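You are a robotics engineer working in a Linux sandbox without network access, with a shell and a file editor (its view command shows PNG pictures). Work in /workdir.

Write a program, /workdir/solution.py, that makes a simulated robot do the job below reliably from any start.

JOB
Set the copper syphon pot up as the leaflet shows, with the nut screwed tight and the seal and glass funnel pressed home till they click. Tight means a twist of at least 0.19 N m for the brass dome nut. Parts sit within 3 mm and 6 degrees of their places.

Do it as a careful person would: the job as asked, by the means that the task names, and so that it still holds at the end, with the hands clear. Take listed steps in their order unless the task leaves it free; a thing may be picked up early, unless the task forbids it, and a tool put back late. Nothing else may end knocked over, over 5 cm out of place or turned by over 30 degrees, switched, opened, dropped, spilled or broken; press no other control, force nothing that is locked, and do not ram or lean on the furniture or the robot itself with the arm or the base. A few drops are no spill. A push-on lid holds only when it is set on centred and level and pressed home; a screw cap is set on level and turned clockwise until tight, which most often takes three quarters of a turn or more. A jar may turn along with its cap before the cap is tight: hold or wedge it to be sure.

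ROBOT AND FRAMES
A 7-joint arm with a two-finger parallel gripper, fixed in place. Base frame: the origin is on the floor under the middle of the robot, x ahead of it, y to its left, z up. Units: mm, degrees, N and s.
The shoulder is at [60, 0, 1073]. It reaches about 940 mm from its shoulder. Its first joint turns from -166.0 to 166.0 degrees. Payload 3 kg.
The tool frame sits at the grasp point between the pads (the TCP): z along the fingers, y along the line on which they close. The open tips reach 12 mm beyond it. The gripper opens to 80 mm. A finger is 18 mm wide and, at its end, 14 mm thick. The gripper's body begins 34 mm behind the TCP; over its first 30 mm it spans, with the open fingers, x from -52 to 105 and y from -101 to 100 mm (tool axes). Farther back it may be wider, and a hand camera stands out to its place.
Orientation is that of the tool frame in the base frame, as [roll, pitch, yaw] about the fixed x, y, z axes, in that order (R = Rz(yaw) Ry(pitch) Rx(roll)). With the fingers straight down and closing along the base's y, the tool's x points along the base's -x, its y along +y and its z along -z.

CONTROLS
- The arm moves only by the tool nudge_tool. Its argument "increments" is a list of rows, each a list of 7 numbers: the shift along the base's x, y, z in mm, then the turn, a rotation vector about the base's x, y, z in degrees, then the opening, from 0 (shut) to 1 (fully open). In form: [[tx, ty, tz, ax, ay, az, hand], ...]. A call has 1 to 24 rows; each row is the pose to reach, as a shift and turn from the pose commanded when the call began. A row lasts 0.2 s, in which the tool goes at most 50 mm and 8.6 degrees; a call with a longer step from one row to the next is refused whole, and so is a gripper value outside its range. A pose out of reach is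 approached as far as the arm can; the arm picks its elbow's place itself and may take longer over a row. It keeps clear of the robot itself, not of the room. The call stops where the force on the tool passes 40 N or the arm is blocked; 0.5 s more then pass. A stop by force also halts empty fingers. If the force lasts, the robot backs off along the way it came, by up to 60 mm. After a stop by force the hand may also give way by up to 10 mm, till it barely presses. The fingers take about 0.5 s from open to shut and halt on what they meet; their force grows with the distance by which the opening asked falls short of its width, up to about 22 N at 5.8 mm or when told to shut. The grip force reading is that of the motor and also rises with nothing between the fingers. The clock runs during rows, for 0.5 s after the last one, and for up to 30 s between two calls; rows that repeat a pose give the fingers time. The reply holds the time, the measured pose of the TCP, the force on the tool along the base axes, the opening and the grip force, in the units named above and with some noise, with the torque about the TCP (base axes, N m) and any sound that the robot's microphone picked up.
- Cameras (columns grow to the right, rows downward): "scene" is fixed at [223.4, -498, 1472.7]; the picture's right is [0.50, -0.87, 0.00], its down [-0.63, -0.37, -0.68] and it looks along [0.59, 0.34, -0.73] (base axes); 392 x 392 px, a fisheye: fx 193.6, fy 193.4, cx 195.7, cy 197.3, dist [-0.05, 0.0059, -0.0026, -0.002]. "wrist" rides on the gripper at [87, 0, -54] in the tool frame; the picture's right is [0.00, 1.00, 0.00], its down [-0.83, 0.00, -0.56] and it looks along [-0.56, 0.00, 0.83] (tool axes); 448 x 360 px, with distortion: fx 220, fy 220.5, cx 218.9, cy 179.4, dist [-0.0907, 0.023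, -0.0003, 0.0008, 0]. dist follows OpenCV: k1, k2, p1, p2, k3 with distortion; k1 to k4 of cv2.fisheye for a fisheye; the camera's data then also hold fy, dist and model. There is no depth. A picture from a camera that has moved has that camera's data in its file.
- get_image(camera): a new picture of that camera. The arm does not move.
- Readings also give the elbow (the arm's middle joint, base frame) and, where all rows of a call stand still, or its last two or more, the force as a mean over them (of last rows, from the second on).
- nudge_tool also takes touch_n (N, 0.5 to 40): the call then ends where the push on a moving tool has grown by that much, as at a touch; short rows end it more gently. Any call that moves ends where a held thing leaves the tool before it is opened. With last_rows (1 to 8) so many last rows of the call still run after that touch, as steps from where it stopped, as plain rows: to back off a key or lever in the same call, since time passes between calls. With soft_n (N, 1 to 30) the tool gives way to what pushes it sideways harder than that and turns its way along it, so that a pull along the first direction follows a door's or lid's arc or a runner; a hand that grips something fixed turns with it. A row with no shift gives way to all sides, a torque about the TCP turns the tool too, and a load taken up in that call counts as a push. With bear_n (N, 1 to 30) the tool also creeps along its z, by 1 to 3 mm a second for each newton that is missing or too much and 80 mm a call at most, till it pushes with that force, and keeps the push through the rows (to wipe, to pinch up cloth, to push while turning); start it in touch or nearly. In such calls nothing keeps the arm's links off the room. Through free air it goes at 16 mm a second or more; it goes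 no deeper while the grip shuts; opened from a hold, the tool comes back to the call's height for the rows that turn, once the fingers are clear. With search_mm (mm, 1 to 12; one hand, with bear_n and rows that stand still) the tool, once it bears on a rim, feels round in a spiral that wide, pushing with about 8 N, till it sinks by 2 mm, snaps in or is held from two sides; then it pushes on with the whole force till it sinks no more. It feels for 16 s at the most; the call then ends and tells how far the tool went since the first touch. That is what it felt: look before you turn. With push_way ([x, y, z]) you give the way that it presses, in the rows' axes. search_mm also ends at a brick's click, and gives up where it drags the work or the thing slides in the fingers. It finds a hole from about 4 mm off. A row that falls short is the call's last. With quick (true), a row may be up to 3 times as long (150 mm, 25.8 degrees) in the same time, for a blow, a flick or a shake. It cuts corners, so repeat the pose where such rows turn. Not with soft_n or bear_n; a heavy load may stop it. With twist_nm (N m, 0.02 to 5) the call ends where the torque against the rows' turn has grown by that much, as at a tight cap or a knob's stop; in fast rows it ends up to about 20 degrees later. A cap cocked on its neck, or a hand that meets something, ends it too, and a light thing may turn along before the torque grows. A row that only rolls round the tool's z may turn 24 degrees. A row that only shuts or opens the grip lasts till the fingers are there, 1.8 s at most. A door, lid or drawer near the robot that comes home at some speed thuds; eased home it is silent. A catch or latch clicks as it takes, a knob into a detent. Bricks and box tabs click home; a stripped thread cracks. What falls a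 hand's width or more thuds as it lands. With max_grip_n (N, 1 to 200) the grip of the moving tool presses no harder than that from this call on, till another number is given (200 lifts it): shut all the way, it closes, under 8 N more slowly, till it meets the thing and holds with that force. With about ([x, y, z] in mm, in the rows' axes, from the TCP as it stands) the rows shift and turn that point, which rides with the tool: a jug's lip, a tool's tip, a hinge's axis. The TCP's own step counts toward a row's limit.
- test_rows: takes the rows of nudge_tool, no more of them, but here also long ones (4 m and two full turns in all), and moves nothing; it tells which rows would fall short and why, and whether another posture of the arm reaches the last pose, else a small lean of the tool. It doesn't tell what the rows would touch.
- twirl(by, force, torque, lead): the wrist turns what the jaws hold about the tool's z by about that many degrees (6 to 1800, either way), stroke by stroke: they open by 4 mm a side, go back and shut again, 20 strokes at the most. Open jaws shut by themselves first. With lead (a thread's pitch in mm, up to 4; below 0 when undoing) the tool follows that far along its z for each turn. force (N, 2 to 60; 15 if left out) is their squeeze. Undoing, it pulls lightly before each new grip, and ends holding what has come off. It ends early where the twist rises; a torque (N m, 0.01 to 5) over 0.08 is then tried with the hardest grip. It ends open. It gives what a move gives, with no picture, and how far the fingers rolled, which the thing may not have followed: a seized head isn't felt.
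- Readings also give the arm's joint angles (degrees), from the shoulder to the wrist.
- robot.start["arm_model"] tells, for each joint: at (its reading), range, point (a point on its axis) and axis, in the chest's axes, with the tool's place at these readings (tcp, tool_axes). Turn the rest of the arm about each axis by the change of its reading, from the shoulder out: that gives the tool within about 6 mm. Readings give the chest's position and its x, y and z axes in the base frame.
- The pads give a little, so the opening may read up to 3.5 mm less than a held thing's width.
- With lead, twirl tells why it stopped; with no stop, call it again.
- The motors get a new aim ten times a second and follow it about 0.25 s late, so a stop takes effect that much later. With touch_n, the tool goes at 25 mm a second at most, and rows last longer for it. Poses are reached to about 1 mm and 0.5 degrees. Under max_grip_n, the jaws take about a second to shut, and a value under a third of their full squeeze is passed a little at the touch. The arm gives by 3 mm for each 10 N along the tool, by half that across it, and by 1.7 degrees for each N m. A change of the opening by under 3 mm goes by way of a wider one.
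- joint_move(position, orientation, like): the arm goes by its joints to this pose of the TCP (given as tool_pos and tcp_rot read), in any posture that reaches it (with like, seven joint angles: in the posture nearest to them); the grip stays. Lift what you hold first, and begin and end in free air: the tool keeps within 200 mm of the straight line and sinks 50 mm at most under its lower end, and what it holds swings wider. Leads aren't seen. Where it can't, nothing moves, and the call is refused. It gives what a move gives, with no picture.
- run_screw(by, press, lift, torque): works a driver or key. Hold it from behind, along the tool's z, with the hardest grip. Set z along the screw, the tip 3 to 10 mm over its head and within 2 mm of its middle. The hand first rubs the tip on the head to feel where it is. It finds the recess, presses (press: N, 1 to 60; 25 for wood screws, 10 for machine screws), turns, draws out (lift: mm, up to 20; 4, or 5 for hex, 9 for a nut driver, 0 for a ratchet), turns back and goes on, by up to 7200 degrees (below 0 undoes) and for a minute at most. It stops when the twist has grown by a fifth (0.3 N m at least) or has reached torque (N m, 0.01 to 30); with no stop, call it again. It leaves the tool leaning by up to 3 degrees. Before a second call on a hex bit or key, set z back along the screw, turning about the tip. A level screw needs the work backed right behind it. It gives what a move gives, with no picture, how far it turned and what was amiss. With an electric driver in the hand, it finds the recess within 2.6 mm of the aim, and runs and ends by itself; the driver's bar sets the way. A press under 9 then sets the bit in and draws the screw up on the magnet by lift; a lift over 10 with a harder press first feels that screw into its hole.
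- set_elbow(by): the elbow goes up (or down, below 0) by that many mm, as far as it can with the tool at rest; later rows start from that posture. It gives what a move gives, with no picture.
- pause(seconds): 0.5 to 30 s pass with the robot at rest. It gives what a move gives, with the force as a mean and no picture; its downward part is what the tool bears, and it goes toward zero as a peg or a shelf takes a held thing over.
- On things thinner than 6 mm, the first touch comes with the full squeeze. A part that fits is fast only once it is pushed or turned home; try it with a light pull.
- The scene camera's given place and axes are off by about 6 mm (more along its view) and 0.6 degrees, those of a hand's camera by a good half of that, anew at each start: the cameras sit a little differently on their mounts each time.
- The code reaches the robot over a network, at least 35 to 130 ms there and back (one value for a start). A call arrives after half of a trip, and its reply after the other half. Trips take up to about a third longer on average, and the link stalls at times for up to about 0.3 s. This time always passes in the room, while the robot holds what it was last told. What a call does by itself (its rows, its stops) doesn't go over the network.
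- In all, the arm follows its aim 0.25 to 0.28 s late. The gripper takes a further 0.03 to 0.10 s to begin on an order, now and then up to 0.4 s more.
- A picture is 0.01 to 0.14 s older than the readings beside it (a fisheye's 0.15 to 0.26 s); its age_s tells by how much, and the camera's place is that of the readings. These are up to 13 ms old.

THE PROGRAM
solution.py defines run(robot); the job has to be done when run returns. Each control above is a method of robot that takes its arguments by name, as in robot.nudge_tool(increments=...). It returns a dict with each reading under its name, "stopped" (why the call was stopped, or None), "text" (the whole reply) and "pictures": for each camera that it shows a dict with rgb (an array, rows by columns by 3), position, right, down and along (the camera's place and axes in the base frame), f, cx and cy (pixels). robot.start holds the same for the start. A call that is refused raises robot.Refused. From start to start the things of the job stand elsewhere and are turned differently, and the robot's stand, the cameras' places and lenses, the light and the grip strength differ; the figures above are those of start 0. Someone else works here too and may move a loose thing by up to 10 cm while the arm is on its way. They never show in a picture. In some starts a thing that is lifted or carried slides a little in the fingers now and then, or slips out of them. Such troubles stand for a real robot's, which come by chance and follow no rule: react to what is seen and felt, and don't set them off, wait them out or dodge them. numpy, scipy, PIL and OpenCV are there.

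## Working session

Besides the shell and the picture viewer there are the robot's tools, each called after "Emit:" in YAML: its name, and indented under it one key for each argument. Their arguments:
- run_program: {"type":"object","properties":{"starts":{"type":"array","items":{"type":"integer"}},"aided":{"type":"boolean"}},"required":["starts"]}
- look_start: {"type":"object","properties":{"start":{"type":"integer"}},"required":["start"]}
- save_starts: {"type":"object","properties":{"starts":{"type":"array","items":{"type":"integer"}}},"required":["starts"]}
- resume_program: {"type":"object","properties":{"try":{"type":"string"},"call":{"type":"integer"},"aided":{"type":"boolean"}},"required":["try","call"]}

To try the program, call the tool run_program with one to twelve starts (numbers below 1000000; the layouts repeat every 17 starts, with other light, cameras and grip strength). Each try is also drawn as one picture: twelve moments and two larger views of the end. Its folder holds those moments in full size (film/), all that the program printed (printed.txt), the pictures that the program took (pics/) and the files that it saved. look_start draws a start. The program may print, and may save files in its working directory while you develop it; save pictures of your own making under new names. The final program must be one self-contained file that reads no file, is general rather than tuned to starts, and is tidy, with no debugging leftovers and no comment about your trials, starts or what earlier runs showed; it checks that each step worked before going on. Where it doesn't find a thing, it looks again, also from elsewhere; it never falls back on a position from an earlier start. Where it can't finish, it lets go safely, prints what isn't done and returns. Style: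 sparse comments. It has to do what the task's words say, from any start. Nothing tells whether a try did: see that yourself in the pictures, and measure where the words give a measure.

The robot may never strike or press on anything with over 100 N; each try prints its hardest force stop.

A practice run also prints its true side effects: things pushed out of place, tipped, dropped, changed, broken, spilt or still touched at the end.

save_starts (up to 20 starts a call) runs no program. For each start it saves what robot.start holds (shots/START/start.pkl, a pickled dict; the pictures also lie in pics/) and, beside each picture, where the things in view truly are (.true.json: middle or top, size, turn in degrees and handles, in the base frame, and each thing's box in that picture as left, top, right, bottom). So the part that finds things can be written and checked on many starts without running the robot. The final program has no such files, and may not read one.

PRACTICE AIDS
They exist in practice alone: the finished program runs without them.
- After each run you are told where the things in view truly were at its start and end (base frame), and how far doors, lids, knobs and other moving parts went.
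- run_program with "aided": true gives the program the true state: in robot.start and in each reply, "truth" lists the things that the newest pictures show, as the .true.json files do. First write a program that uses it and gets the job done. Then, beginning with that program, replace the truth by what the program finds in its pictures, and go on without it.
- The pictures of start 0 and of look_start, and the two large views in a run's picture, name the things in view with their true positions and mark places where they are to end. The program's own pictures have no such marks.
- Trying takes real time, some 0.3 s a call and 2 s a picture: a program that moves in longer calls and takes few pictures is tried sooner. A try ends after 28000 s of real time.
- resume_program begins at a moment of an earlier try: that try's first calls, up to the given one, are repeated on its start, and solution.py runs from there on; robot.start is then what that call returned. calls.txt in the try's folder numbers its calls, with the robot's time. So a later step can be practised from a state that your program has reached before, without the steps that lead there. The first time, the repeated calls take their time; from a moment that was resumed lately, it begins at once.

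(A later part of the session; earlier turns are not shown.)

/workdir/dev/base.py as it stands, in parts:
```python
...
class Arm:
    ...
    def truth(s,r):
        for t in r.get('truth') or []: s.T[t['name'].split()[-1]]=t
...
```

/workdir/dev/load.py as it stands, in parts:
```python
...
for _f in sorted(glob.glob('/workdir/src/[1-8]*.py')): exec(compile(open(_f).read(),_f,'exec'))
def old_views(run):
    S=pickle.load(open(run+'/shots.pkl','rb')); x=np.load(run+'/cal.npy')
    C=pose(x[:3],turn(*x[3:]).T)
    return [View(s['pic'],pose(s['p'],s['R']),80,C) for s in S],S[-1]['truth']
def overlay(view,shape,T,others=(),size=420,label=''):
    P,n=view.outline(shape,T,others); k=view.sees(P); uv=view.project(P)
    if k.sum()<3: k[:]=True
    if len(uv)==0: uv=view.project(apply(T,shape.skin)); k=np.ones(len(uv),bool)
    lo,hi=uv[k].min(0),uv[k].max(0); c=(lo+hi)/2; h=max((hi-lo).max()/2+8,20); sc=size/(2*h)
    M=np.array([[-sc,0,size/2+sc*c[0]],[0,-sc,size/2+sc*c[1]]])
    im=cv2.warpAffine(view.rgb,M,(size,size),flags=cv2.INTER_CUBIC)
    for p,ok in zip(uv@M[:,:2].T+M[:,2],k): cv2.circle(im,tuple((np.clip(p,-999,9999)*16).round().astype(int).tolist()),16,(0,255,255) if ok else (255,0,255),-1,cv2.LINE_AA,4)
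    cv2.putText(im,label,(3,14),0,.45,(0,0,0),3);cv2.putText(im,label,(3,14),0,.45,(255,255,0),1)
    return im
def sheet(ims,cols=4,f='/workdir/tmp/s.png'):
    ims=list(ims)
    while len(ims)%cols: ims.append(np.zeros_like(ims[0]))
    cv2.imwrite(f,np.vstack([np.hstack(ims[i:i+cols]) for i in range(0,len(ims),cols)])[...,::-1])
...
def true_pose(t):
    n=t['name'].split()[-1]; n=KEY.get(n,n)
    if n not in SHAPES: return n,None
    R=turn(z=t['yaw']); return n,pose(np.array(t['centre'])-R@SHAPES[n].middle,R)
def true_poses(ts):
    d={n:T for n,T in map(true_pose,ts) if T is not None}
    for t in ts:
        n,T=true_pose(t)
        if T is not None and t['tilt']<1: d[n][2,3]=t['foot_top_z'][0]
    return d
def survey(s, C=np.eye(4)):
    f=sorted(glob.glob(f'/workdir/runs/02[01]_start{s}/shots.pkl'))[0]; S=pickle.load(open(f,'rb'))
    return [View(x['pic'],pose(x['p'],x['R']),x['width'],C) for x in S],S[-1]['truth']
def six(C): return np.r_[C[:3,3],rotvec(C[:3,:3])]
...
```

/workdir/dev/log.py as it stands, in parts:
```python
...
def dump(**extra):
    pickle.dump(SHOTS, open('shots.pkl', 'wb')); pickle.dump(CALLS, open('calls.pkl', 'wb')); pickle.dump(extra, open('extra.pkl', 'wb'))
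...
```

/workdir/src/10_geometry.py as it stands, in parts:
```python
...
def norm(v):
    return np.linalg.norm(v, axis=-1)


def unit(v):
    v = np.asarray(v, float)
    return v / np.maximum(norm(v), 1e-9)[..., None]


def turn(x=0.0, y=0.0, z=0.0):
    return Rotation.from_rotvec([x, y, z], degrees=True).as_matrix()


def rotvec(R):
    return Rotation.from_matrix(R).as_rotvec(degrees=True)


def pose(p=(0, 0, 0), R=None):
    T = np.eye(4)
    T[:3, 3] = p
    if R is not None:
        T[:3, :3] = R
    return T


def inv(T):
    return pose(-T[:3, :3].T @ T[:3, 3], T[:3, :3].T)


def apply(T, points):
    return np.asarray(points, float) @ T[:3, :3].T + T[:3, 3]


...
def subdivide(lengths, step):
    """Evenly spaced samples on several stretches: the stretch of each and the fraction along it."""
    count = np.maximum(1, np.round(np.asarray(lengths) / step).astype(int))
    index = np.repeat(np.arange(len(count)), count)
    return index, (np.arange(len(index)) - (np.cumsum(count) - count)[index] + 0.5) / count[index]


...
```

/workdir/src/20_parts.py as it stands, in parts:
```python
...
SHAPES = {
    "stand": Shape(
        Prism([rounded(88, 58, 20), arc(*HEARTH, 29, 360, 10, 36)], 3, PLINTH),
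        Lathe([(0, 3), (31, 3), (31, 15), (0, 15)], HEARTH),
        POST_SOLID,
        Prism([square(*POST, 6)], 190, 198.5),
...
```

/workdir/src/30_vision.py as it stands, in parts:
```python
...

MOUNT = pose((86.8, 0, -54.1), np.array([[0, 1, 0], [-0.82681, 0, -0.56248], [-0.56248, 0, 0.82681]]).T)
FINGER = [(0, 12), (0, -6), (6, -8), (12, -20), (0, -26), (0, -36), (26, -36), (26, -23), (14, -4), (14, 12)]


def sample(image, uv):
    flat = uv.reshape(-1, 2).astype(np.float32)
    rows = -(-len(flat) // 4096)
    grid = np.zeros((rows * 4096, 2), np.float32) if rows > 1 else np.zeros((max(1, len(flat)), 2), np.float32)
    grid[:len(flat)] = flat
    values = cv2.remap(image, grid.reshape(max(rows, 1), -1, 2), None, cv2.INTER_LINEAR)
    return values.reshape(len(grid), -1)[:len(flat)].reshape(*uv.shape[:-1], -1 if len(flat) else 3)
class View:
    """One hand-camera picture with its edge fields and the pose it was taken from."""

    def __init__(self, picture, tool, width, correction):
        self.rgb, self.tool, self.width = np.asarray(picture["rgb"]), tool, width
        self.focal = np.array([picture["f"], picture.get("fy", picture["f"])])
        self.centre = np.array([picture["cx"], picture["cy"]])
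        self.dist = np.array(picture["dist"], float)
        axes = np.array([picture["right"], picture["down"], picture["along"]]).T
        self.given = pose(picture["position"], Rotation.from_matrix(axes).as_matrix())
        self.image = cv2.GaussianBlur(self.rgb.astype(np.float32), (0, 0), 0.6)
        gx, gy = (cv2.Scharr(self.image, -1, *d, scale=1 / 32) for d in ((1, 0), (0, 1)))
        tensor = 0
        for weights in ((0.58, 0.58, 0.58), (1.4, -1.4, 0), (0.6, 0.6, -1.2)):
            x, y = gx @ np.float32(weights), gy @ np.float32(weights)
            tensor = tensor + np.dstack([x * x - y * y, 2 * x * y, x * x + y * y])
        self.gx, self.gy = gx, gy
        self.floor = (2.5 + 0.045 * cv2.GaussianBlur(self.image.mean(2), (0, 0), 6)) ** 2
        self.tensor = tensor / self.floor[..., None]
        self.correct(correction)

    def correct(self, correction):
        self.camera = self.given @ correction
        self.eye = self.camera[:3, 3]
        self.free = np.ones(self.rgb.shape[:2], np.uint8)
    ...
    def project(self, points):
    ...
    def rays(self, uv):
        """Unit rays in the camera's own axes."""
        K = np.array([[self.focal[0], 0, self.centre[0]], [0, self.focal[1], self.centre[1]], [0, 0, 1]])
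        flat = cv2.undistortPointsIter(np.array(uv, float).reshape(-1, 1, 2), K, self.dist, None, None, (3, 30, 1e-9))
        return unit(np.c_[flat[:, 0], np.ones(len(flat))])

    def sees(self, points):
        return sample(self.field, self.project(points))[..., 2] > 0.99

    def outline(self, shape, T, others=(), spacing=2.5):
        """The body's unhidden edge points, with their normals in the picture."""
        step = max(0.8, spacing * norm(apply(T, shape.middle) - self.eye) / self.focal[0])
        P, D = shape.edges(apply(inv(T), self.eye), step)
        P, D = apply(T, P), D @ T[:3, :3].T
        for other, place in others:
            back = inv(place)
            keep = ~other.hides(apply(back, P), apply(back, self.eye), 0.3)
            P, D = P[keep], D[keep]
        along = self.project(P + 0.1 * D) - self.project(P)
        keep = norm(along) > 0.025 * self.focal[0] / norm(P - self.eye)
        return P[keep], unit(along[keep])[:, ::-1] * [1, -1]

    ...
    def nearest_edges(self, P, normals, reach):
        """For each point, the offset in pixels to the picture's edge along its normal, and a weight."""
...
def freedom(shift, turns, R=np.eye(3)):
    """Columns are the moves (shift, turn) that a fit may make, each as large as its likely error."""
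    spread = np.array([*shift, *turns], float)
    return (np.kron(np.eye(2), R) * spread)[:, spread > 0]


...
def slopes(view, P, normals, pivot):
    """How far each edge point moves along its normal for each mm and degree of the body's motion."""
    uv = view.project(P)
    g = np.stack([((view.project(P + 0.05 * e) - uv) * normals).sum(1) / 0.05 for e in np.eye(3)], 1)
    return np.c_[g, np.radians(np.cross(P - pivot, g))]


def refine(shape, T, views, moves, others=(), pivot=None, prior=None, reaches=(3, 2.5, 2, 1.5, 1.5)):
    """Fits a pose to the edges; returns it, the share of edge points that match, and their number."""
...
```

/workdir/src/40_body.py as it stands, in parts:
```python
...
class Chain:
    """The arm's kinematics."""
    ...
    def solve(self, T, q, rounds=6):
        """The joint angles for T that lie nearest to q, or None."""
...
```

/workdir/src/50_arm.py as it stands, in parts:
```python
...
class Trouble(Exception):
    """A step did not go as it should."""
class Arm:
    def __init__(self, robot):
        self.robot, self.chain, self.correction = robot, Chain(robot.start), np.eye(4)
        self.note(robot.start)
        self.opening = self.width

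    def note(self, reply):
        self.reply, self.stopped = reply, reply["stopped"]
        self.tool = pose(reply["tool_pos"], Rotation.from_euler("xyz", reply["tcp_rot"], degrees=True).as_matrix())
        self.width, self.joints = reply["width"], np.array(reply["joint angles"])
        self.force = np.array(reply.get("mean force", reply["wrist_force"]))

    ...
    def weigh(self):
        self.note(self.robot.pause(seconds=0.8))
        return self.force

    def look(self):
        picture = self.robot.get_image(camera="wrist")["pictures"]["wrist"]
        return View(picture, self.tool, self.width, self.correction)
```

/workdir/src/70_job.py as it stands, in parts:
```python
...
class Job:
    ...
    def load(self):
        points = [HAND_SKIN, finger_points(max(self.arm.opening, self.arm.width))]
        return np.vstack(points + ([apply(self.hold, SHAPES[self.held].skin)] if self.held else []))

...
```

View /workdir/tmp/s.png

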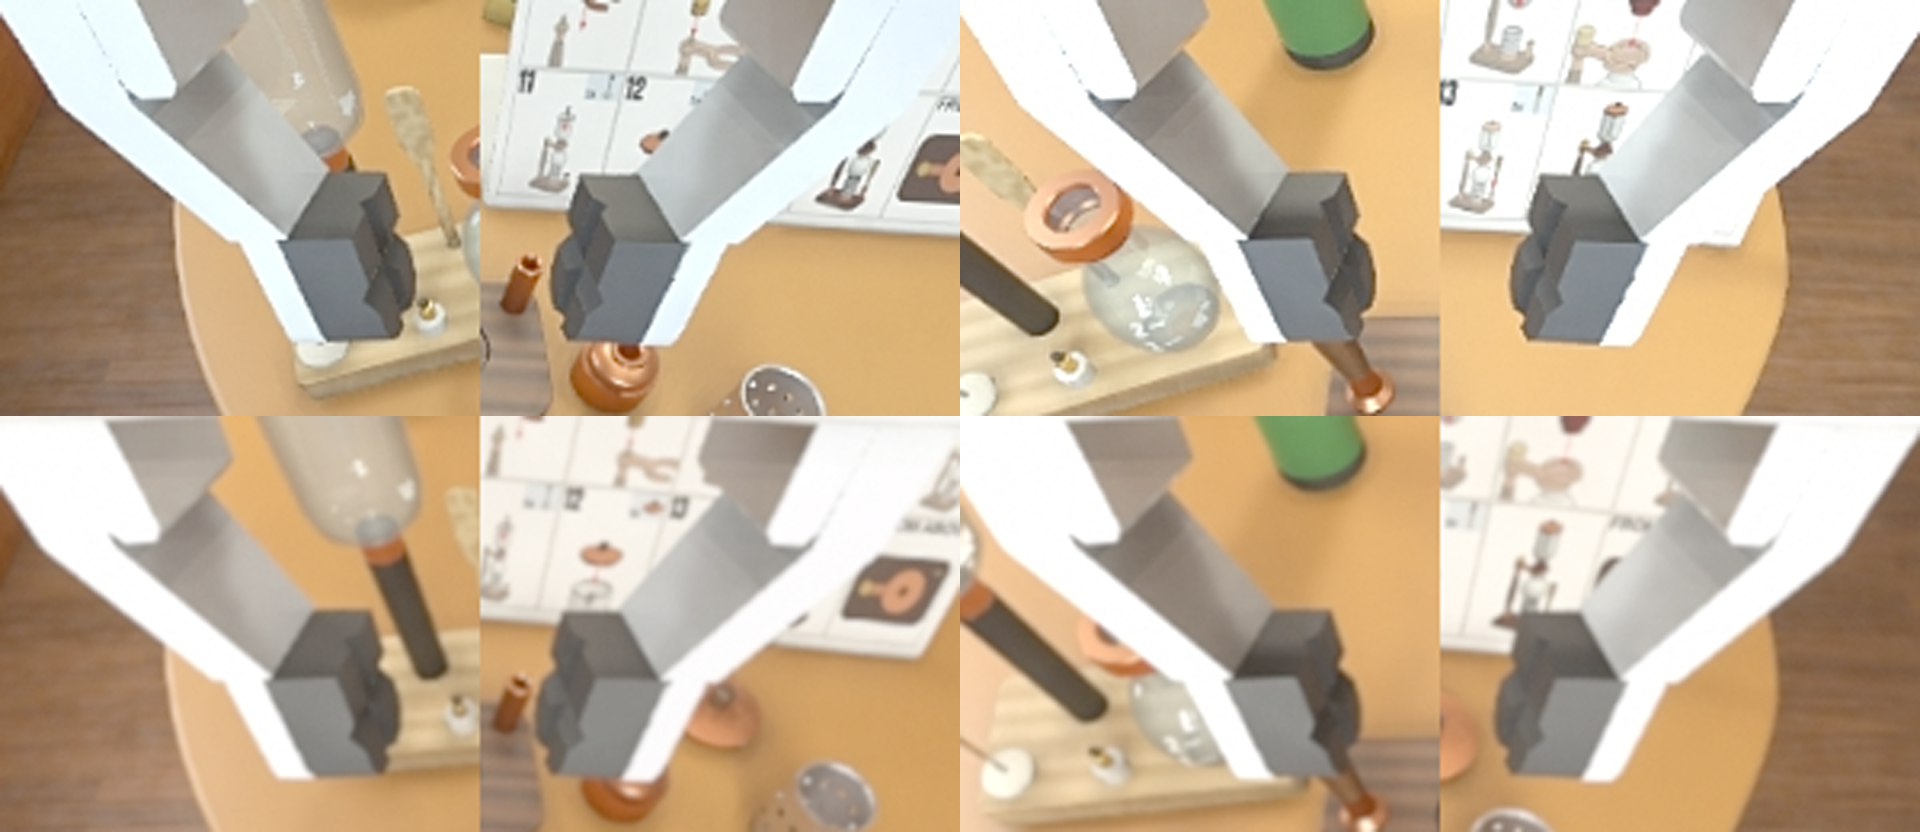

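```bash
cd /workdir; cat > tmp/c.py <<'E'
exec(open('/workdir/dev/load.py').read())
def D(v):
    A=v.tool@MOUNT; return np.r_[v.given[:3,3]-A[:3,3],rotvec(v.given[:3,:3]@A[:3,:3].T)]
for s in (13,0,5): 
    V,t=survey(s); d=np.array([D(v) for v in V]); print(s); print(d.T)
S=pickle.load(open('runs/019_start0/shots.pkl','rb'))
for x in S[::2][:28]: print(x['name'].ljust(16),D(View(x['pic'],pose(x['p'],x['R']),80,np.eye(4))),x['pic'].get('age_s'))
print(S[0]['pic'].keys())
E
python3 tmp/c.py
```

```text
13
[[-0.6  -0.27 -0.83 -0.25 -0.8  -0.61 -0.64 -0.81 -0.81 -0.55]
 [ 0.15  0.21 -0.04 -0.42  0.62  0.09  0.71  0.15  0.34  0.13]
 [-0.1   0.12  0.42  0.   -0.4  -0.08  0.43  0.    0.   -0.05]
 [-0.01 -0.06  0.08 -0.   -0.14  0.01 -0.05 -0.   -0.02  0.05]
 [-0.02  0.03 -0.07  0.03 -0.04  0.04  0.03 -0.04 -0.02  0.01]
 [-0.08  0.05  0.04 -0.09  0.08 -0.01 -0.01 -0.05  0.   -0.01]]
0
[[-0.66 -0.56 -0.49 -0.29  0.13 -0.6  -0.49 -0.67 -0.55 -0.54]
 [ 0.48  0.43 -0.02  0.37  0.23  0.58  0.37  0.4   0.26  0.11]
 [-0.15 -0.12 -0.22 -0.3  -0.08 -0.13 -0.01 -0.   -0.32 -0.35]
 [-0.06  0.06  0.04  0.04 -0.06 -0.02 -0.01 -0.04  0.01 -0.04]
 [-0.08 -0.06 -0.07 -0.07 -0.04 -0.08 -0.1  -0.08 -0.04 -0.07]
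 [-0.12 -0.07  0.01 -0.06 -0.08 -0.03 -0.12 -0.11 -0.03 -0.04]]
5
[[ 0.1   0.02  0.23  0.13  0.35  0.38  0.23 -0.06  0.14 -0.03]
 [-0.61 -0.63 -0.64 -0.73 -0.46 -0.7  -0.22 -0.65 -0.71 -0.78]
 [ 0.1   0.26  0.12 -0.4  -0.3   0.09 -0.11  0.05 -0.12  0.1 ]
 [-0.04 -0.01 -0.06 -0.06 -0.07 -0.01 -0.01 -0.02 -0.06 -0.03]
 [-0.13 -0.1  -0.11 -0.04 -0.03 -0.06 -0.05 -0.12 -0.09 -0.08]
 [ 0.09  0.14  0.16  0.13  0.04  0.11  0.1   0.13  0.11  0.13]]
over             [-0.72  0.34 -0.05 -0.09 -0.09 -0.09] 0.03
fork arm held    [-0.23  0.68 -0.05 -0.03 -0.09 -0.04] 0.039
fork arm entry   [-0.44  0.36 -0.15  0.01 -0.07 -0.01] 0.038
fork arm open    [-0.4   0.49 -0.   -0.04 -0.06 -0.02] 0.044
nut ready        [-0.1   0.7   0.3   0.   -0.04 -0.04] 0.037
nut hover        [-0.1   0.23 -0.15 -0.01 -0.13 -0.08] 0.021
nut felt         [-0.59  0.41  0.25  0.04 -0.08 -0.07] 0.021
nut turned       [-0.54  0.11  0.    0.03 -0.07 -0.07] 0.044
nut twirl        [-0.57  0.81 -0.02  0.01 -0.11 -0.08] 0.016
nut done         [-0.29  0.86  0.53 -0.03 -0.02 -0.09] 0.023
globe held       [-0.43  0.74  0.28 -0.02 -0.11  0.  ] 0.045
globe entry      [-0.39  0.41  0.2   0.02 -0.07 -0.06] 0.026
globe open       [-0.29  0.62  0.13  0.01 -0.1  -0.05] 0.036
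seal ready       [-0.44  0.06 -0.15  0.04 -0.11 -0.04] 0.041
seal hover       [ 0.27  0.52  0.46  0.02 -0.07 -0.02] 0.044
seal felt        [-0.28  0.55 -0.05 -0.01 -0.13 -0.07] 0.025
seal bear        [-0.7   0.39  0.15 -0.02 -0.06 -0.  ] 0.019
seal bear        [-0.43  0.58 -0.1  -0.01 -0.02 -0.06] 0.033
seal bear        [-0.45  0.41  0.16 -0.05 -0.09 -0.01] 0.047
seal done        [-0.5   0.3   0.15 -0.03 -0.09 -0.06] 0.024
funnel held      [-0.3   1.04  0.27  0.02 -0.12 -0.06] 0.03
funnel entry     [-0.26  0.6  -0.01 -0.04 -0.03 -0.09] 0.035
funnel bear      [-0.16  0.71  0.27 -0.05 -0.11 -0.04] 0.016
funnel bear      [-0.29  0.64  0.25  0.05 -0.08  0.03] 0.03
funnel bear      [-0.13  0.53  0.14 -0.06 -0.08 -0.04] 0.028
funnel open      [-0.26  0.61  0.77 -0.05 -0.06 -0.05] 0.043
filter ready     [-0.49  0.68  0.36  0.04 -0.1  -0.08] 0.037
filter hover     [-0.2   0.52  0.09  0.   -0.03 -0.01] 0.021
dict_keys(['position', 'right', 'down', 'along', 'f', 'cx', 'cy', 'fy', 'dist', 'model', 'age_s', 'rgb'])
```

```bash
cd /workdir; cat > tmp/c.py <<'E'
exec(open('/workdir/dev/load.py').read())
import os
def getpairs(views):
    found = [(k, marks) for k, marks in enumerate(map(landmarks, views)) if marks]
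    return np.array([(i, j, *rays_i[best.queryIdx], *rays_j[best.trainIdx])
             for (i, (rays_i, marks_i)), (j, (rays_j, marks_j)) in itertools.combinations(found, 2)
             for best, second in cv2.BFMatcher().knnMatch(marks_i, marks_j, k=2) if best.distance < 0.72 * second.distance])
def fit(given,pairs,n):
    def misses(x, pairs):
        cameras = given @ pose(x[:3], turn(*x[3:6]))
        if n>6: cameras[:,:3,:3]=turn(*x[6:9])@cameras[:,:3,:3]
        A, B = cameras[pairs[:, 0].astype(int)], cameras[pairs[:, 1].astype(int)]
        a, b = np.einsum("nij,nj->ni", A[:, :3, :3], pairs[:, 2:5]), np.einsum("nij,nj->ni", B[:, :3, :3], pairs[:, 5:])
        across_a, across_b = np.cross(B[:, :3, 3] - A[:, :3, 3], a), np.cross(B[:, :3, 3] - A[:, :3, 3], b)
        return 220 * (across_a * b).sum(1) / np.hypot(norm(across_a), norm(across_b))
    x = np.zeros(n)
    for scale in (3, 1, 0.3):
        near = pairs[abs(misses(x, pairs)) < 4 * scale]
        r = least_squares(misses, x, args=(near,), loss="cauchy", f_scale=scale); x=r.x
    return x,np.median(abs(r.fun)).round(3),len(near)
for s in (0,2,6,13):
    V,t=survey(s); P=getpairs(V); G=np.array([v.given for v in V]); T=np.array([v.tool@MOUNT for v in V])
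    for nm,g in (('given',G),('tool',T)):
        for n in (6,9): print(s,nm,*fit(g,P,n))
    for sub in ((0,1,3,5,7,9),(0,2,4,6,8,9)):
        print('  sub',*fit(G,P[np.isin(P[:,0],sub)&np.isin(P[:,1],sub)],9))
E
python3 tmp/c.py
```

```text
0 given [ 1.1   0.9  -3.69  0.07  0.3   0.12] 0.132 2044
0 given [ 0.82  1.1  -3.75  0.09  0.3   0.15  0.07  0.01  0.08] 0.126 2043
0 tool [ 0.91  1.57 -3.92  0.11  0.32  0.05] 0.148 2045
0 tool [ 0.79  1.19 -3.97  0.05  0.32  0.06 -0.02  0.11  0.05] 0.145 2054
  sub [ 0.7   1.3  -3.6   0.15  0.32  0.11  0.1  -0.01  0.08] 0.135 439
  sub [ 0.74  0.89 -3.64  0.04  0.34  0.16  0.1   0.    0.02] 0.121 812
2 given [ 0.45 -3.54 -1.   -0.02  0.33 -0.26] 0.144 2824
2 given [ 0.69 -3.53 -0.47 -0.02  0.33 -0.24  0.2  -0.01 -0.01] 0.129 2823
2 tool [ 0.73 -3.17 -0.23  0.05  0.31 -0.17] 0.14 2828
2 tool [ 1.17 -3.75 -0.02 -0.02  0.31 -0.2  -0.05  0.14 -0.08] 0.136 2831
  sub [ 1.79 -4.29  1.4  -0.02  0.3  -0.21  0.14  0.05 -0.16] 0.12 694
  sub [ 0.77 -3.35 -0.83 -0.01  0.3  -0.2   0.29 -0.06  0.06] 0.111 1047
6 given [ 3.3   0.42  8.27 -0.4  -0.25  0.14] 0.171 4699
6 given [ 2.66  1.13  7.68 -0.36 -0.3   0.24  0.11  0.04  0.35] 0.17 4693
6 tool [ 3.35  0.41  8.42 -0.4  -0.22  0.11] 0.142 4698
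6 tool [ 2.88  0.74  7.9  -0.41 -0.27  0.2   0.07  0.12  0.32] 0.135 4698
  sub [ 1.93  2.66  5.1  -0.36 -0.11 -0.09  0.06 -0.02  0.16] 0.13 1108
  sub [ 2.67  0.02  9.32 -0.39 -0.29  0.29  0.18 -0.08  0.21] 0.114 1657
13 given [ 0.46 -0.86  9.77  0.01 -0.02  0.  ] 0.126 3318
13 given [ 0.23 -0.72  9.85  0.03  0.03 -0.    0.07 -0.03 -0.01] 0.121 3318
13 tool [-0.26 -1.6  10.08 -0.03  0.11 -0.1 ] 0.151 3305
13 tool [ 0.61 -2.03 10.35 -0.06  0.1  -0.2  -0.17 -0.08 -0.31] 0.143 3315
  sub [ 0.91 -1.46 10.61  0.    0.03 -0.1  -0.    0.   -0.19] 0.132 728
  sub [ 0.03 -1.51 10.5   0.02  0.02  0.05  0.19 -0.13  0.06] 0.121 1248
```

```bash
cd /workdir; cat > tmp/c.py <<'E'
exec(open('/workdir/dev/load.py').read())
cal=pickle.load(open('tmp/cal.pkl','rb'))
VV={s:survey(s,cal[s])[0] for s in range(17)}
v=VV[2][1]
segs=[((302,341),(390,338),9),((284,250),(324,333),9),((247,250),(290,334),9),((334,174),(378,173),-9),((292,240),(352,240),9),((75,115),(218,231),9),((150,116),(268,229),9),((323,182),(294,231),None),((228,63),(320,165),-9)]
def back(p,x):
    uv=(447-(20+(p[0]+.5)/3.2-.5),359-((p[1]+.5)/3.2-.5)); C=MOUNT@cal[2]; d=C[:3,:3]@v.rays([uv])[0]
    P=C[:3,3]+d*(x-C[0,3])/d[0]; return P
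E=np.array([[back(a,x if x is not None else -7.5),back(b,x if x is not None else 7)] for a,b,x in segs]); E[...,1]-=v.width/2
print(E.reshape(-1,6))
def measure(E,s,reach):
    out=[]
    for v in VV[s]:
        v.correct(cal[s]); tool=v.given@inv(MOUNT)
        for side in (1,-1):
            k,f=subdivide(norm(E[:,1]-E[:,0]),.7)
            P=(E[k,0]+f[:,None]*(E[k,1]-E[k,0])+[0,v.width/2,0])*[1,side,1]; D=unit(E[k,1]-E[k,0])*[1,side,1]
            Pw=apply(tool,P); n=unit(v.project(apply(tool,P+.1*D))-v.project(Pw))[:,::-1]*[1,-1]
            r,w=v.nearest_edges(Pw,n,reach); g=slopes(v,Pw,n,Pw[0])[:,:3]@tool[:3,:3]
            out.append(np.c_[np.full(len(k),s),k,f,r,w,g,np.full(len(k),side)])
    return np.vstack(out)
sift={s:cal[s].copy() for s in cal}
for it,reach in enumerate((4,3,2,1.5,1.5)):
    M=np.vstack([measure(E,s,reach) for s in range(17)]); s_,k_=M[:,0].astype(int),M[:,1].astype(int); f,r,w,g=M[:,2],M[:,3],M[:,4],M[:,5:8]
    gm=g*np.c_[np.ones(len(g)),M[:,8],np.ones(len(g))]
    N=np.array([unit(gm[(k_==k)&(M[:,8]==1)].mean(0)*([0,1,1] if k!=7 else [1,1,1])) for k in range(len(E))])
    J=np.zeros((len(M),51+2*len(E))); I=np.arange(len(M))
    for a in range(3): J[I,3*s_+a]=-(g@MOUNT[:3,:3])[:,a]
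    gn=(gm*N[k_]).sum(1); J[I,51+2*k_]=gn*(1-f); J[I,52+2*k_]=gn*f
    Pm=np.diag([1/.7**2]*51+[1/25]*2*len(E)); b=np.r_[np.concatenate([sift[s][:3,3]-cal[s][:3,3] for s in range(17)]),np.zeros(2*len(E))]
    x=np.zeros(J.shape[1])
    for sc in (reach,1,.5,.4):
        W=.2*w/(1+((r-J@x)/sc)**2); x=np.linalg.solve((J.T*W)@J+Pm,(J.T*W)@r+Pm@b)
    for s in range(17): cal[s][:3,3]+=x[3*s:3*s+3]
    E+=x[51:].reshape(-1,2)[...,None]*N[:,None]
res=r-J@x
print(E.reshape(-1,6))
for s in range(17): print(s,cal[s][:3,3],cal[s][:3,3]-sift[s][:3,3],np.array([np.median(res[(s_==s)&(k_==k)&(w>.3)]*M[(s_==s)&(k_==k)&(w>.3),8]) for k in range(len(E))]))
print(np.array([w[k_==k].mean() for k in range(len(E))]))
pickle.dump((E,cal),open('tmp/cal2.pkl','wb'))
E
python3 tmp/c.py
```

```text
[[  9.    12.76   7.96   9.    -0.13   7.79]
 [  9.     9.32  -5.93   9.     9.02   6.71]
 [  9.    14.14  -6.12   9.    14.     6.72]
 [ -9.     7.95  -6.77  -9.     1.62  -6.68]
 [  9.     7.71  -7.23   9.     0.08  -6.95]
 [  9.    25.94 -22.69   9.    16.64  -8.79]
 [  9.    17.53 -22.25   9.    10.14  -8.78]
 [ -7.5    9.21  -6.42   7.     8.1   -7.3 ]
 [ -9.    16.4  -21.17  -9.     9.47  -8.09]]
[[  9.    12.74   9.26   9.    -0.15   8.91]
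 [  9.     9.29  -5.93   9.     9.16   6.71]
 [  9.    14.31  -6.12   9.    14.21   6.73]
 [ -9.     7.96  -5.89  -9.     1.63  -5.7 ]
 [  9.     7.75  -6.06   9.     0.12  -5.99]
 [  9.    26.47 -22.34   9.    17.12  -8.47]
 [  9.    18.11 -21.93   9.     9.67  -9.04]
 [ -7.51   8.56  -5.75   6.99   7.53  -6.72]
 [ -9.    15.69 -21.54  -9.     8.9   -8.39]]
0 [ 0.44  1.23 -4.38] [-0.66  0.33 -0.69] [-0.01 -0.07  0.06  0.02 -0.11  0.06 -0.06 -0.   -0.04]
1 [ 3.13  1.32 -1.4 ] [-0.16  0.26 -0.16] [ 0.1  -0.07  0.12 -0.03 -0.09  0.07 -0.1  -0.02 -0.08]
2 [ 0.29 -4.    0.4 ] [-0.17 -0.46  1.4 ] [-0.18 -0.08  0.09  0.07 -0.11  0.17 -0.02 -0.08 -0.14]
3 [-2.52 -0.58 -6.31] [-0.52 -0.08  0.19] [ 0.08  0.01 -0.02 -0.01 -0.   -0.04 -0.02  0.01 -0.01]
4 [1.19 0.59 7.96] [-0.49  0.22 -0.08] [-0.16 -0.01 -0.04  0.06  0.04 -0.01  0.06  0.    0.08]
5 [ 1.05 -0.15 -0.2 ] [ 0.02 -1.1   0.43] [ 0.11  0.06 -0.16 -0.26  0.04 -0.06  0.05  0.02  0.03]
6 [3.15 1.48 7.2 ] [-0.15  1.07 -1.07] [-0.   -0.08  0.09  0.07  0.07  0.04 -0.06 -0.05 -0.04]
7 [-0.97  0.51 -1.79] [-0.62  0.6  -0.54] [ 0.21  0.01  0.   -0.04 -0.26 -0.01 -0.03 -0.01 -0.02]
8 [5.35 1.68 2.74] [-0.57 -0.05 -0.08] [ 0.01  0.05 -0.09 -0.27  0.2  -0.11  0.03  0.04  0.15]
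9 [-1.22  2.    4.36] [-0.49  0.23  0.04] [ 0.2  -0.07  0.11 -0.09 -0.06  0.02 -0.06 -0.01 -0.06]
10 [ 1.05 -2.55 -6.27] [-0.46  0.17  0.21] [ 0.06  0.05 -0.13 -0.1   0.04 -0.05  0.12  0.01 -0.01]
11 [-1.62 -1.17 -0.73] [-0.46  0.43 -0.91] [ 0.02  0.19 -0.44  0.03  0.29 -0.29  0.2   0.09  0.31]
12 [-1.21 -1.7  -0.31] [-0.31  0.23  0.52] [-0.02  0.08 -0.13  0.01  0.09 -0.11  0.04  0.03  0.09]
13 [-0.34 -1.02  9.05] [-0.8  -0.17 -0.71] [-0.31 -0.06  0.1   0.02 -0.    0.04 -0.01 -0.06  0.04]
14 [-5.41 -0.37  5.02] [-0.24 -0.6   0.57] [-0.17 -0.1   0.08  0.05 -0.    0.07 -0.03 -0.02 -0.01]
15 [ 2.17 -0.06  3.92] [-0.06 -0.48 -0.06] [-0.06 -0.09  0.13  0.05 -0.04  0.08 -0.07 -0.03 -0.02]
16 [ 1.37 -1.18  1.08] [-0.09 -0.97  1.  ] [ 0.06  0.03 -0.11 -0.02  0.05 -0.01  0.03  0.01  0.02]
[0.83 0.97 0.9  0.83 0.64 0.87 0.79 0.96 0.85]
```

```bash
cd /workdir; python3 - <<'E'
s=open('src/30_vision.py').read()
s=s.replace('''MOUNT = pose((86.8, 0, -54.1), np.array([[0, 1, 0], [-0.82681, 0, -0.56248], [-0.56248, 0, 0.82681]]).T)
''','')
s=s.replace('''    def __init__(self, picture, tool, width, correction):''','''    def __init__(self, picture, tool, width, mount):''')
s=s.replace('''        axes = np.array([picture["right"], picture["down"], picture["along"]]).T
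        self.given = pose(picture["position"], Rotation.from_matrix(axes).as_matrix())
''','')
s=s.replace("        self.gx, self.gy = gx, gy\n","")
s=s.replace('''        self.correct(correction)

    def correct(self, correction):
        self.camera = self.given @ correction
''','''        self.remount(mount)

    def remount(self, mount):
        self.camera = self.tool @ mount
''')
s=s.replace('''        along = self.project(P + 0.1 * D) - self.project(P)
        keep =''','''        return self.with_normals(P, D)

    def with_normals(self, P, D):
        along = self.project(P + 0.1 * D) - self.project(P)
        keep =''')
open('src/30_vision.py','w').write(s)
s=open('src/50_arm.py').read()
s=s.replace('''        self.robot, self.chain, self.correction = robot, Chain(robot.start), np.eye(4)
        self.note(robot.start)
        self.opening = self.width
''','''        self.robot, self.chain = robot, Chain(robot.start)
        self.note(robot.start)
        self.opening = self.width
        camera = robot.start["pictures"]["wrist"]
        axes = Rotation.from_matrix(np.array([camera["right"], camera["down"], camera["along"]]).T)
        self.mount = inv(self.tool) @ pose(camera["position"], axes.as_matrix())
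''')
s=s.replace('''        picture = self.robot.get_image(camera="wrist")["pictures"]["wrist"]
        return View(picture, self.tool, self.width, self.correction)''','''        self.weigh()
        picture = self.robot.get_image(camera="wrist")["pictures"]["wrist"]
        return View(picture, self.tool, self.width, self.mount)''')
open('src/50_arm.py','w').write(s)
s=open('dev/load.py').read()
i=s.index('def old_views'); j=s.index('def overlay')
s=s[:i]+'''MOUNT = pose((86.8, 0, -54.1), np.array([[0, 1, 0], [-0.82681, 0, -0.56248], [-0.56248, 0, 0.82681]]).T)
def given(p): return pose(p['position'],Rotation.from_matrix(np.array([p['right'],p['down'],p['along']]).T).as_matrix())
def views_of(S,mount=MOUNT):
    """old shots (no pause): tool from the camera's place, with the constant bias taken out"""
    G=[given(x['pic'])@inv(MOUNT) for x in S]; d=np.median([x['p']-g[:3,3] for x,g in zip(S,G)],0); w=np.median([rotvec(x['R']@g[:3,:3].T) for x,g in zip(S,G)],0)
    V=[View(x['pic'],pose(g[:3,3]+d,turn(*w)@g[:3,:3]),x['width'],mount) for x,g in zip(S,G)]
    for v,x in zip(V,S): v.name,v.truth,v.fresh=x.get('name'),x.get('truth'),x.get('fresh')
    return V
def run_views(run,mount=MOUNT): return views_of(pickle.load(open(glob.glob(f'/workdir/runs/{run}*/shots.pkl')[0],'rb')),mount)
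'''+s[j:]
i=s.index('def survey'); j=s.index('def six')
s=s[:i]+'''def survey(s, mount=None):
    f=sorted(glob.glob(f'/workdir/runs/02[01]_start{s}/shots.pkl'))[0]; S=pickle.load(open(f,'rb'))
    if mount is None: mount=pickle.load(open('/workdir/tmp/cal.pkl','rb'))[s]
    return views_of(S,mount),S[-1]['truth']
'''+s[j:]
open('dev/load.py','w').write(s)
E
cat > src/35_calibration.py <<'E'


# ---------------------------------------------------------------- the camera's true seat

FINGER_EDGES = np.array([
    [(9, 12.7, 9.25), (9, 0, 8.9)], [(9, 9.3, -5.9), (9, 9.15, 6.7)], [(9, 14.3, -6.1), (9, 14.2, 6.7)],
    [(-9, 8, -5.9), (-9, 1.6, -5.7)], [(9, 7.7, -6.05), (9, 0.1, -6)], [(9, 26.5, -22.3), (9, 17.1, -8.5)],
    [(9, 18.1, -21.9), (9, 9.7, -9)], [(-7.5, 8.55, -5.75), (7, 7.5, -6.7)], [(-9, 15.7, -21.5), (-9, 8.9, -8.4)]])


def landmarks(view):
    gray = cv2.resize(cv2.cvtColor(view.rgb, cv2.COLOR_RGB2GRAY), None, fx=2, fy=2, interpolation=cv2.INTER_CUBIC)
    mask = cv2.resize(cv2.erode(view.free, np.ones((7, 7), np.uint8)), None, fx=2, fy=2)
    points, marks = cv2.SIFT_create(contrastThreshold=0.015, enable_precise_upscale=True).detectAndCompute(gray, mask)
    return (view.rays([(np.array(p.pt) - 0.5) / 2 for p in points]), marks) if len(points) > 8 else None


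def finger_misses(view, reach):
    """Rows of how the fingers' edges miss those in the picture: slopes for a move of the camera, then the offset."""
    edges = FINGER_EDGES + [0, view.width / 2, 0]
    start, end = apply(view.tool, np.vstack([edges, edges * [1, -1, 1]])).swapaxes(0, 1)
    k, s = subdivide(norm(end - start), 1.0)
    P, normals = view.with_normals(start[k] + s[:, None] * (end - start)[k], unit(end - start)[k])
    offset, weight = view.nearest_edges(P, normals, reach)
    return np.c_[slopes(view, P, normals, view.eye) @ np.kron(np.eye(2), view.camera[:3, :3]), offset][weight > 0.5]


def calibrate(views, mount):
    """The mount with which rays to the same landmark meet and the fingers show where they are."""
    found = [(k, marks) for k, marks in enumerate(map(landmarks, views)) if marks]
    pairs = [(i, j, *rays_i[best.queryIdx], *rays_j[best.trainIdx])
             for (i, (rays_i, marks_i)), (j, (rays_j, marks_j)) in itertools.combinations(found, 2)
             for best, second in cv2.BFMatcher().knnMatch(marks_i, marks_j, k=2) if best.distance < 0.72 * second.distance]
    if len(pairs) < 100:
        raise Trouble("too little is seen to check the camera")
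    pairs, tools = np.array(pairs), np.array([view.tool for view in views])

    def misses(x, pairs, fingers):
        cameras = tools @ mount @ pose(x[:3], turn(*x[3:]))
        A, B = cameras[pairs[:, 0].astype(int)], cameras[pairs[:, 1].astype(int)]
        a, b = np.einsum("nij,nj->ni", A[:, :3, :3], pairs[:, 2:5]), np.einsum("nij,nj->ni", B[:, :3, :3], pairs[:, 5:])
        across_a, across_b = np.cross(B[:, :3, 3] - A[:, :3, 3], a), np.cross(B[:, :3, 3] - A[:, :3, 3], b)
        rays = views[0].focal[0] * (across_a * b).sum(1) / np.hypot(norm(across_a), norm(across_b))
        return np.r_[rays, fingers @ np.r_[x, 1]]

    none = np.zeros((0, 7))
    for scale, reach in ((3, 0), (1, 0), (1, 4), (0.5, 2.5), (0.3, 1.5)):
        near = pairs[abs(misses(np.zeros(6), pairs, none)) < 4 * scale]
        fingers = np.vstack([finger_misses(view, reach) for view in views]) if reach else none
        x = least_squares(misses, np.zeros(6), args=(near, fingers), loss="cauchy", f_scale=scale).x
        mount = mount @ pose(x[:3], turn(*x[3:]))
        for view in views:
            view.remount(mount)
    return mount
E
cat > tmp/c.py <<'E'
exec(open('/workdir/dev/load.py').read())
out={}; E2,c2=pickle.load(open('tmp/cal2.pkl','rb'))
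for s in range(17):
    V,t=survey(s,MOUNT); C=out[s]=calibrate(V,MOUNT); f=lambda M:six(inv(C)@M)
    if s%2==0: print(s,six(inv(MOUNT)@C),'| A',f(calibrate([V[i] for i in (0,1,3,5,7,9)],MOUNT)),'| B',f(calibrate([V[i] for i in (0,2,4,6,8,9)],MOUNT)))
pickle.dump(out,open('tmp/cal.pkl','wb'))
E
time python3 tmp/c.py
```

```text
0 [ 0.18  1.2  -4.35  0.05  0.4   0.07] | A [-0.02 -0.04  0.02 -0.03 -0.01 -0.02] | B [-0.02 -0.04  0.02 -0.02  0.01 -0.  ]
2 [ 0.28 -4.06  0.44 -0.05  0.33 -0.26] | A [-0.1  -0.02  0.02 -0.02  0.04 -0.02] | B [ 0.09 -0.03  0.03 -0.02 -0.04  0.02]
4 [ 0.89  0.58  7.97 -0.56  0.1   0.41] | A [ 0.   -0.04  0.03 -0.03 -0.01 -0.01] | B [-0.04  0.   -0.01  0.01  0.02 -0.01]
6 [ 2.85  1.54  7.15 -0.34 -0.16  0.03] | A [-0.18 -0.09  0.04 -0.06  0.04 -0.08] | B [ 0.21 -0.02  0.04 -0.02 -0.07  0.07]
8 [ 5.21  1.68  2.74 -0.09  0.13 -0.29] | A [-0.01 -0.05  0.03 -0.03  0.    0.  ] | B [ 0.02 -0.02  0.02 -0.02 -0.01  0.01]
10 [ 0.95 -2.56 -6.25 -0.02 -0.16 -0.15] | A [ 0.01 -0.01  0.01 -0.01 -0.01  0.  ] | B [-0.01 -0.04  0.03 -0.02  0.01 -0.  ]
12 [-1.24 -1.67 -0.31 -0.17 -0.02 -0.09] | A [ 0.04 -0.01  0.03 -0.01 -0.    0.02] | B [-0.01  0.01 -0.01  0.01  0.   -0.  ]
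14 [-5.59 -0.42  5.08  0.13  0.06  0.22] | A [-0.02 -0.02  0.02 -0.02  0.   -0.01] | B [ 0.02  0.02 -0.01  0.02 -0.    0.01]
16 [ 1.24 -1.26  1.14  0.37  0.36  0.06] | A [-0.08  0.04 -0.02  0.03  0.02 -0.03] | B [-0.    0.02 -0.01  0.01  0.    0.  ]
real	1m58.469s
user	3m0.975s
sys	0m12.121s
```

```bash
cd /workdir; cat > dev/shapes.py <<'E'
exec(open('/workdir/dev/load.py').read())
import os
def allviews():
    f='/workdir/tmp/allviews.pkl'
    M=pickle.load(open('/workdir/tmp/cal.pkl','rb'))[0]
    return [v for r in ('005','011','012','014','016','018','019') for v in run_views(r,M)]
def tpose(v,name):
    ts=v.truth.values() if isinstance(v.truth,dict) else v.truth
    for t in ts:
        n,T=true_pose(t)
        if n==name and (v.fresh is None or t['name'] in v.fresh) and t['tilt']<1.5:
            T[2,3]=t['foot_top_z'][0]+(0.3 if t['tilt'] else 0); return T
def others(v,name):
    ts=v.truth.values() if isinstance(v.truth,dict) else v.truth
    return [(SHAPES[n],T) for n,T in true_poses([t for t in ts if t['tilt']<1.5]).items() if n!=name]
def cases(V,name,far=260):
    out=[]
    for v in V:
        if not v.truth: continue
        T=tpose(v,name)
        if T is None: continue
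        d=norm(apply(T,SHAPES[name].middle)-v.eye)
        if d<far and v.sees(apply(T,SHAPES[name].skin)).mean()>.4: out.append((d,v,T))
    out.sort(key=lambda c:c[0]); keep=[]
    for c in out:
        e=apply(inv(c[2]),c[1].eye); e=np.r_[norm(e[:2]),e[2]] if SHAPES[name].round else e
        if all(norm(e-k[3])>12 for k in keep): keep.append((*c,e))
    return [c[1:3] for c in keep]
def fitted(v,T,name):
    sh=SHAPES[name]; on=abs(T[2,3]-750)<.1
    return refine(sh,T,[v],freedom((1,1,0 if on else .4),(0 if on else .5,0 if on else .5,0 if sh.round else 1)),others(v,name))
if __name__=='__main__':
    V=allviews(); ims=[]; n=int(sys.argv[1])
    for name in sys.argv[2:]:
        C=cases(V,name,400 if name in('stand','board') else 260); print(name,len(C))
        for v,T in [C[int(i)] for i in np.linspace(0,min(len(C)-1,2*n),n)]:
            F,q,m=fitted(v,T,name); ims.append(overlay(v,SHAPES[name],F,others(v,name),480,f'{name} {v.name} {q:.2f} {(F-T)[:3,3].round(1)}'))
    sheet(ims,4)
E
python3 dev/shapes.py 4 burner "wick holder" snuffer windscreen
```

```text
Traceback (most recent call last):
  File "/workdir/dev/shapes.py", line 33, in <module>
    V=allviews(); ims=[]; n=int(sys.argv[1])
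  File "/workdir/dev/shapes.py", line 6, in allviews
    return [v for r in ('005','011','012','014','016','018','019') for v in run_views(r,M)]
                                                                            ~~~~~~~~~^^^^^
  File "<string>", line 11, in run_views
  File "<string>", line 8, in views_of
  File "/workdir/src/30_vision.py", line 32, in __init__
    self.remount(mount)
    ~~~~~~~~~~~~^^^^^^^
  File "/workdir/src/30_vision.py", line 39, in remount
    corners = [(x, side * (self.width / 2 + FINGER[i][0]), FINGER[i][1]) for i in k for x in (-10, 10)]
                           ~~~~~~~~~~~^~~
TypeError: unsupported operand type(s) for /: 'NoneType' and 'int'
```

View /workdir/tmp/s.png

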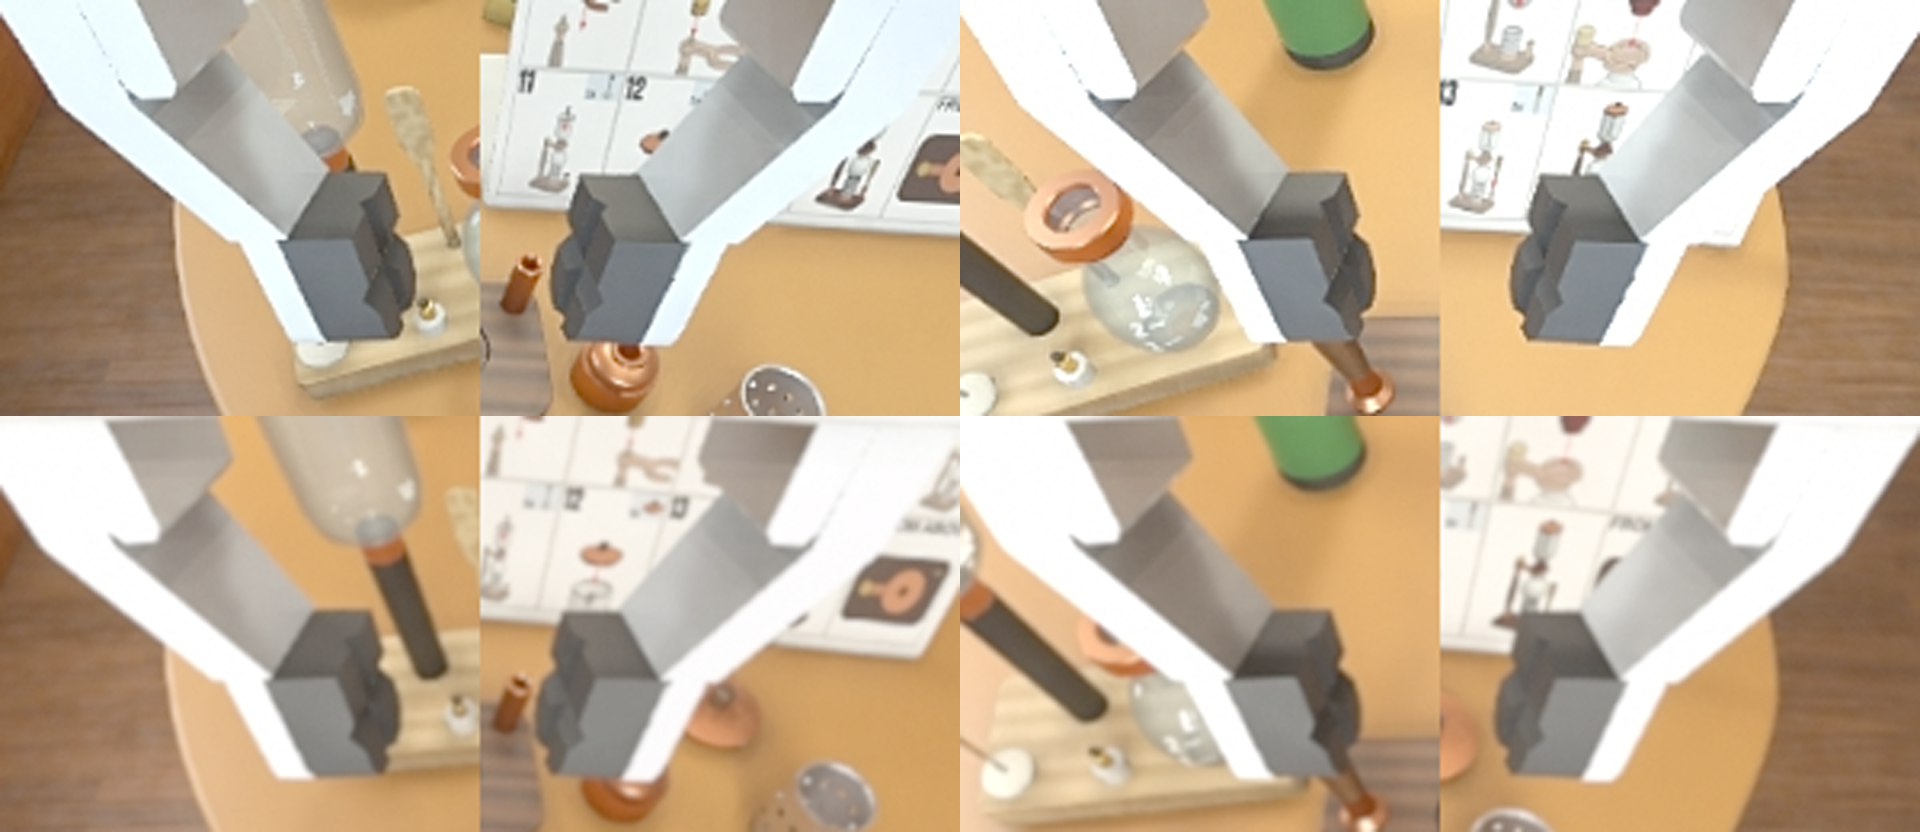

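```bash
cd /workdir; sed -i "s/x\['width'\],mount) for x,g/x.get('width') or 80,mount) for x,g/" dev/load.py; python3 dev/shapes.py 4 burner "wick holder" snuffer windscreen
```

```text
burner 17
wick holder 19
snuffer 14
windscreen 7
```

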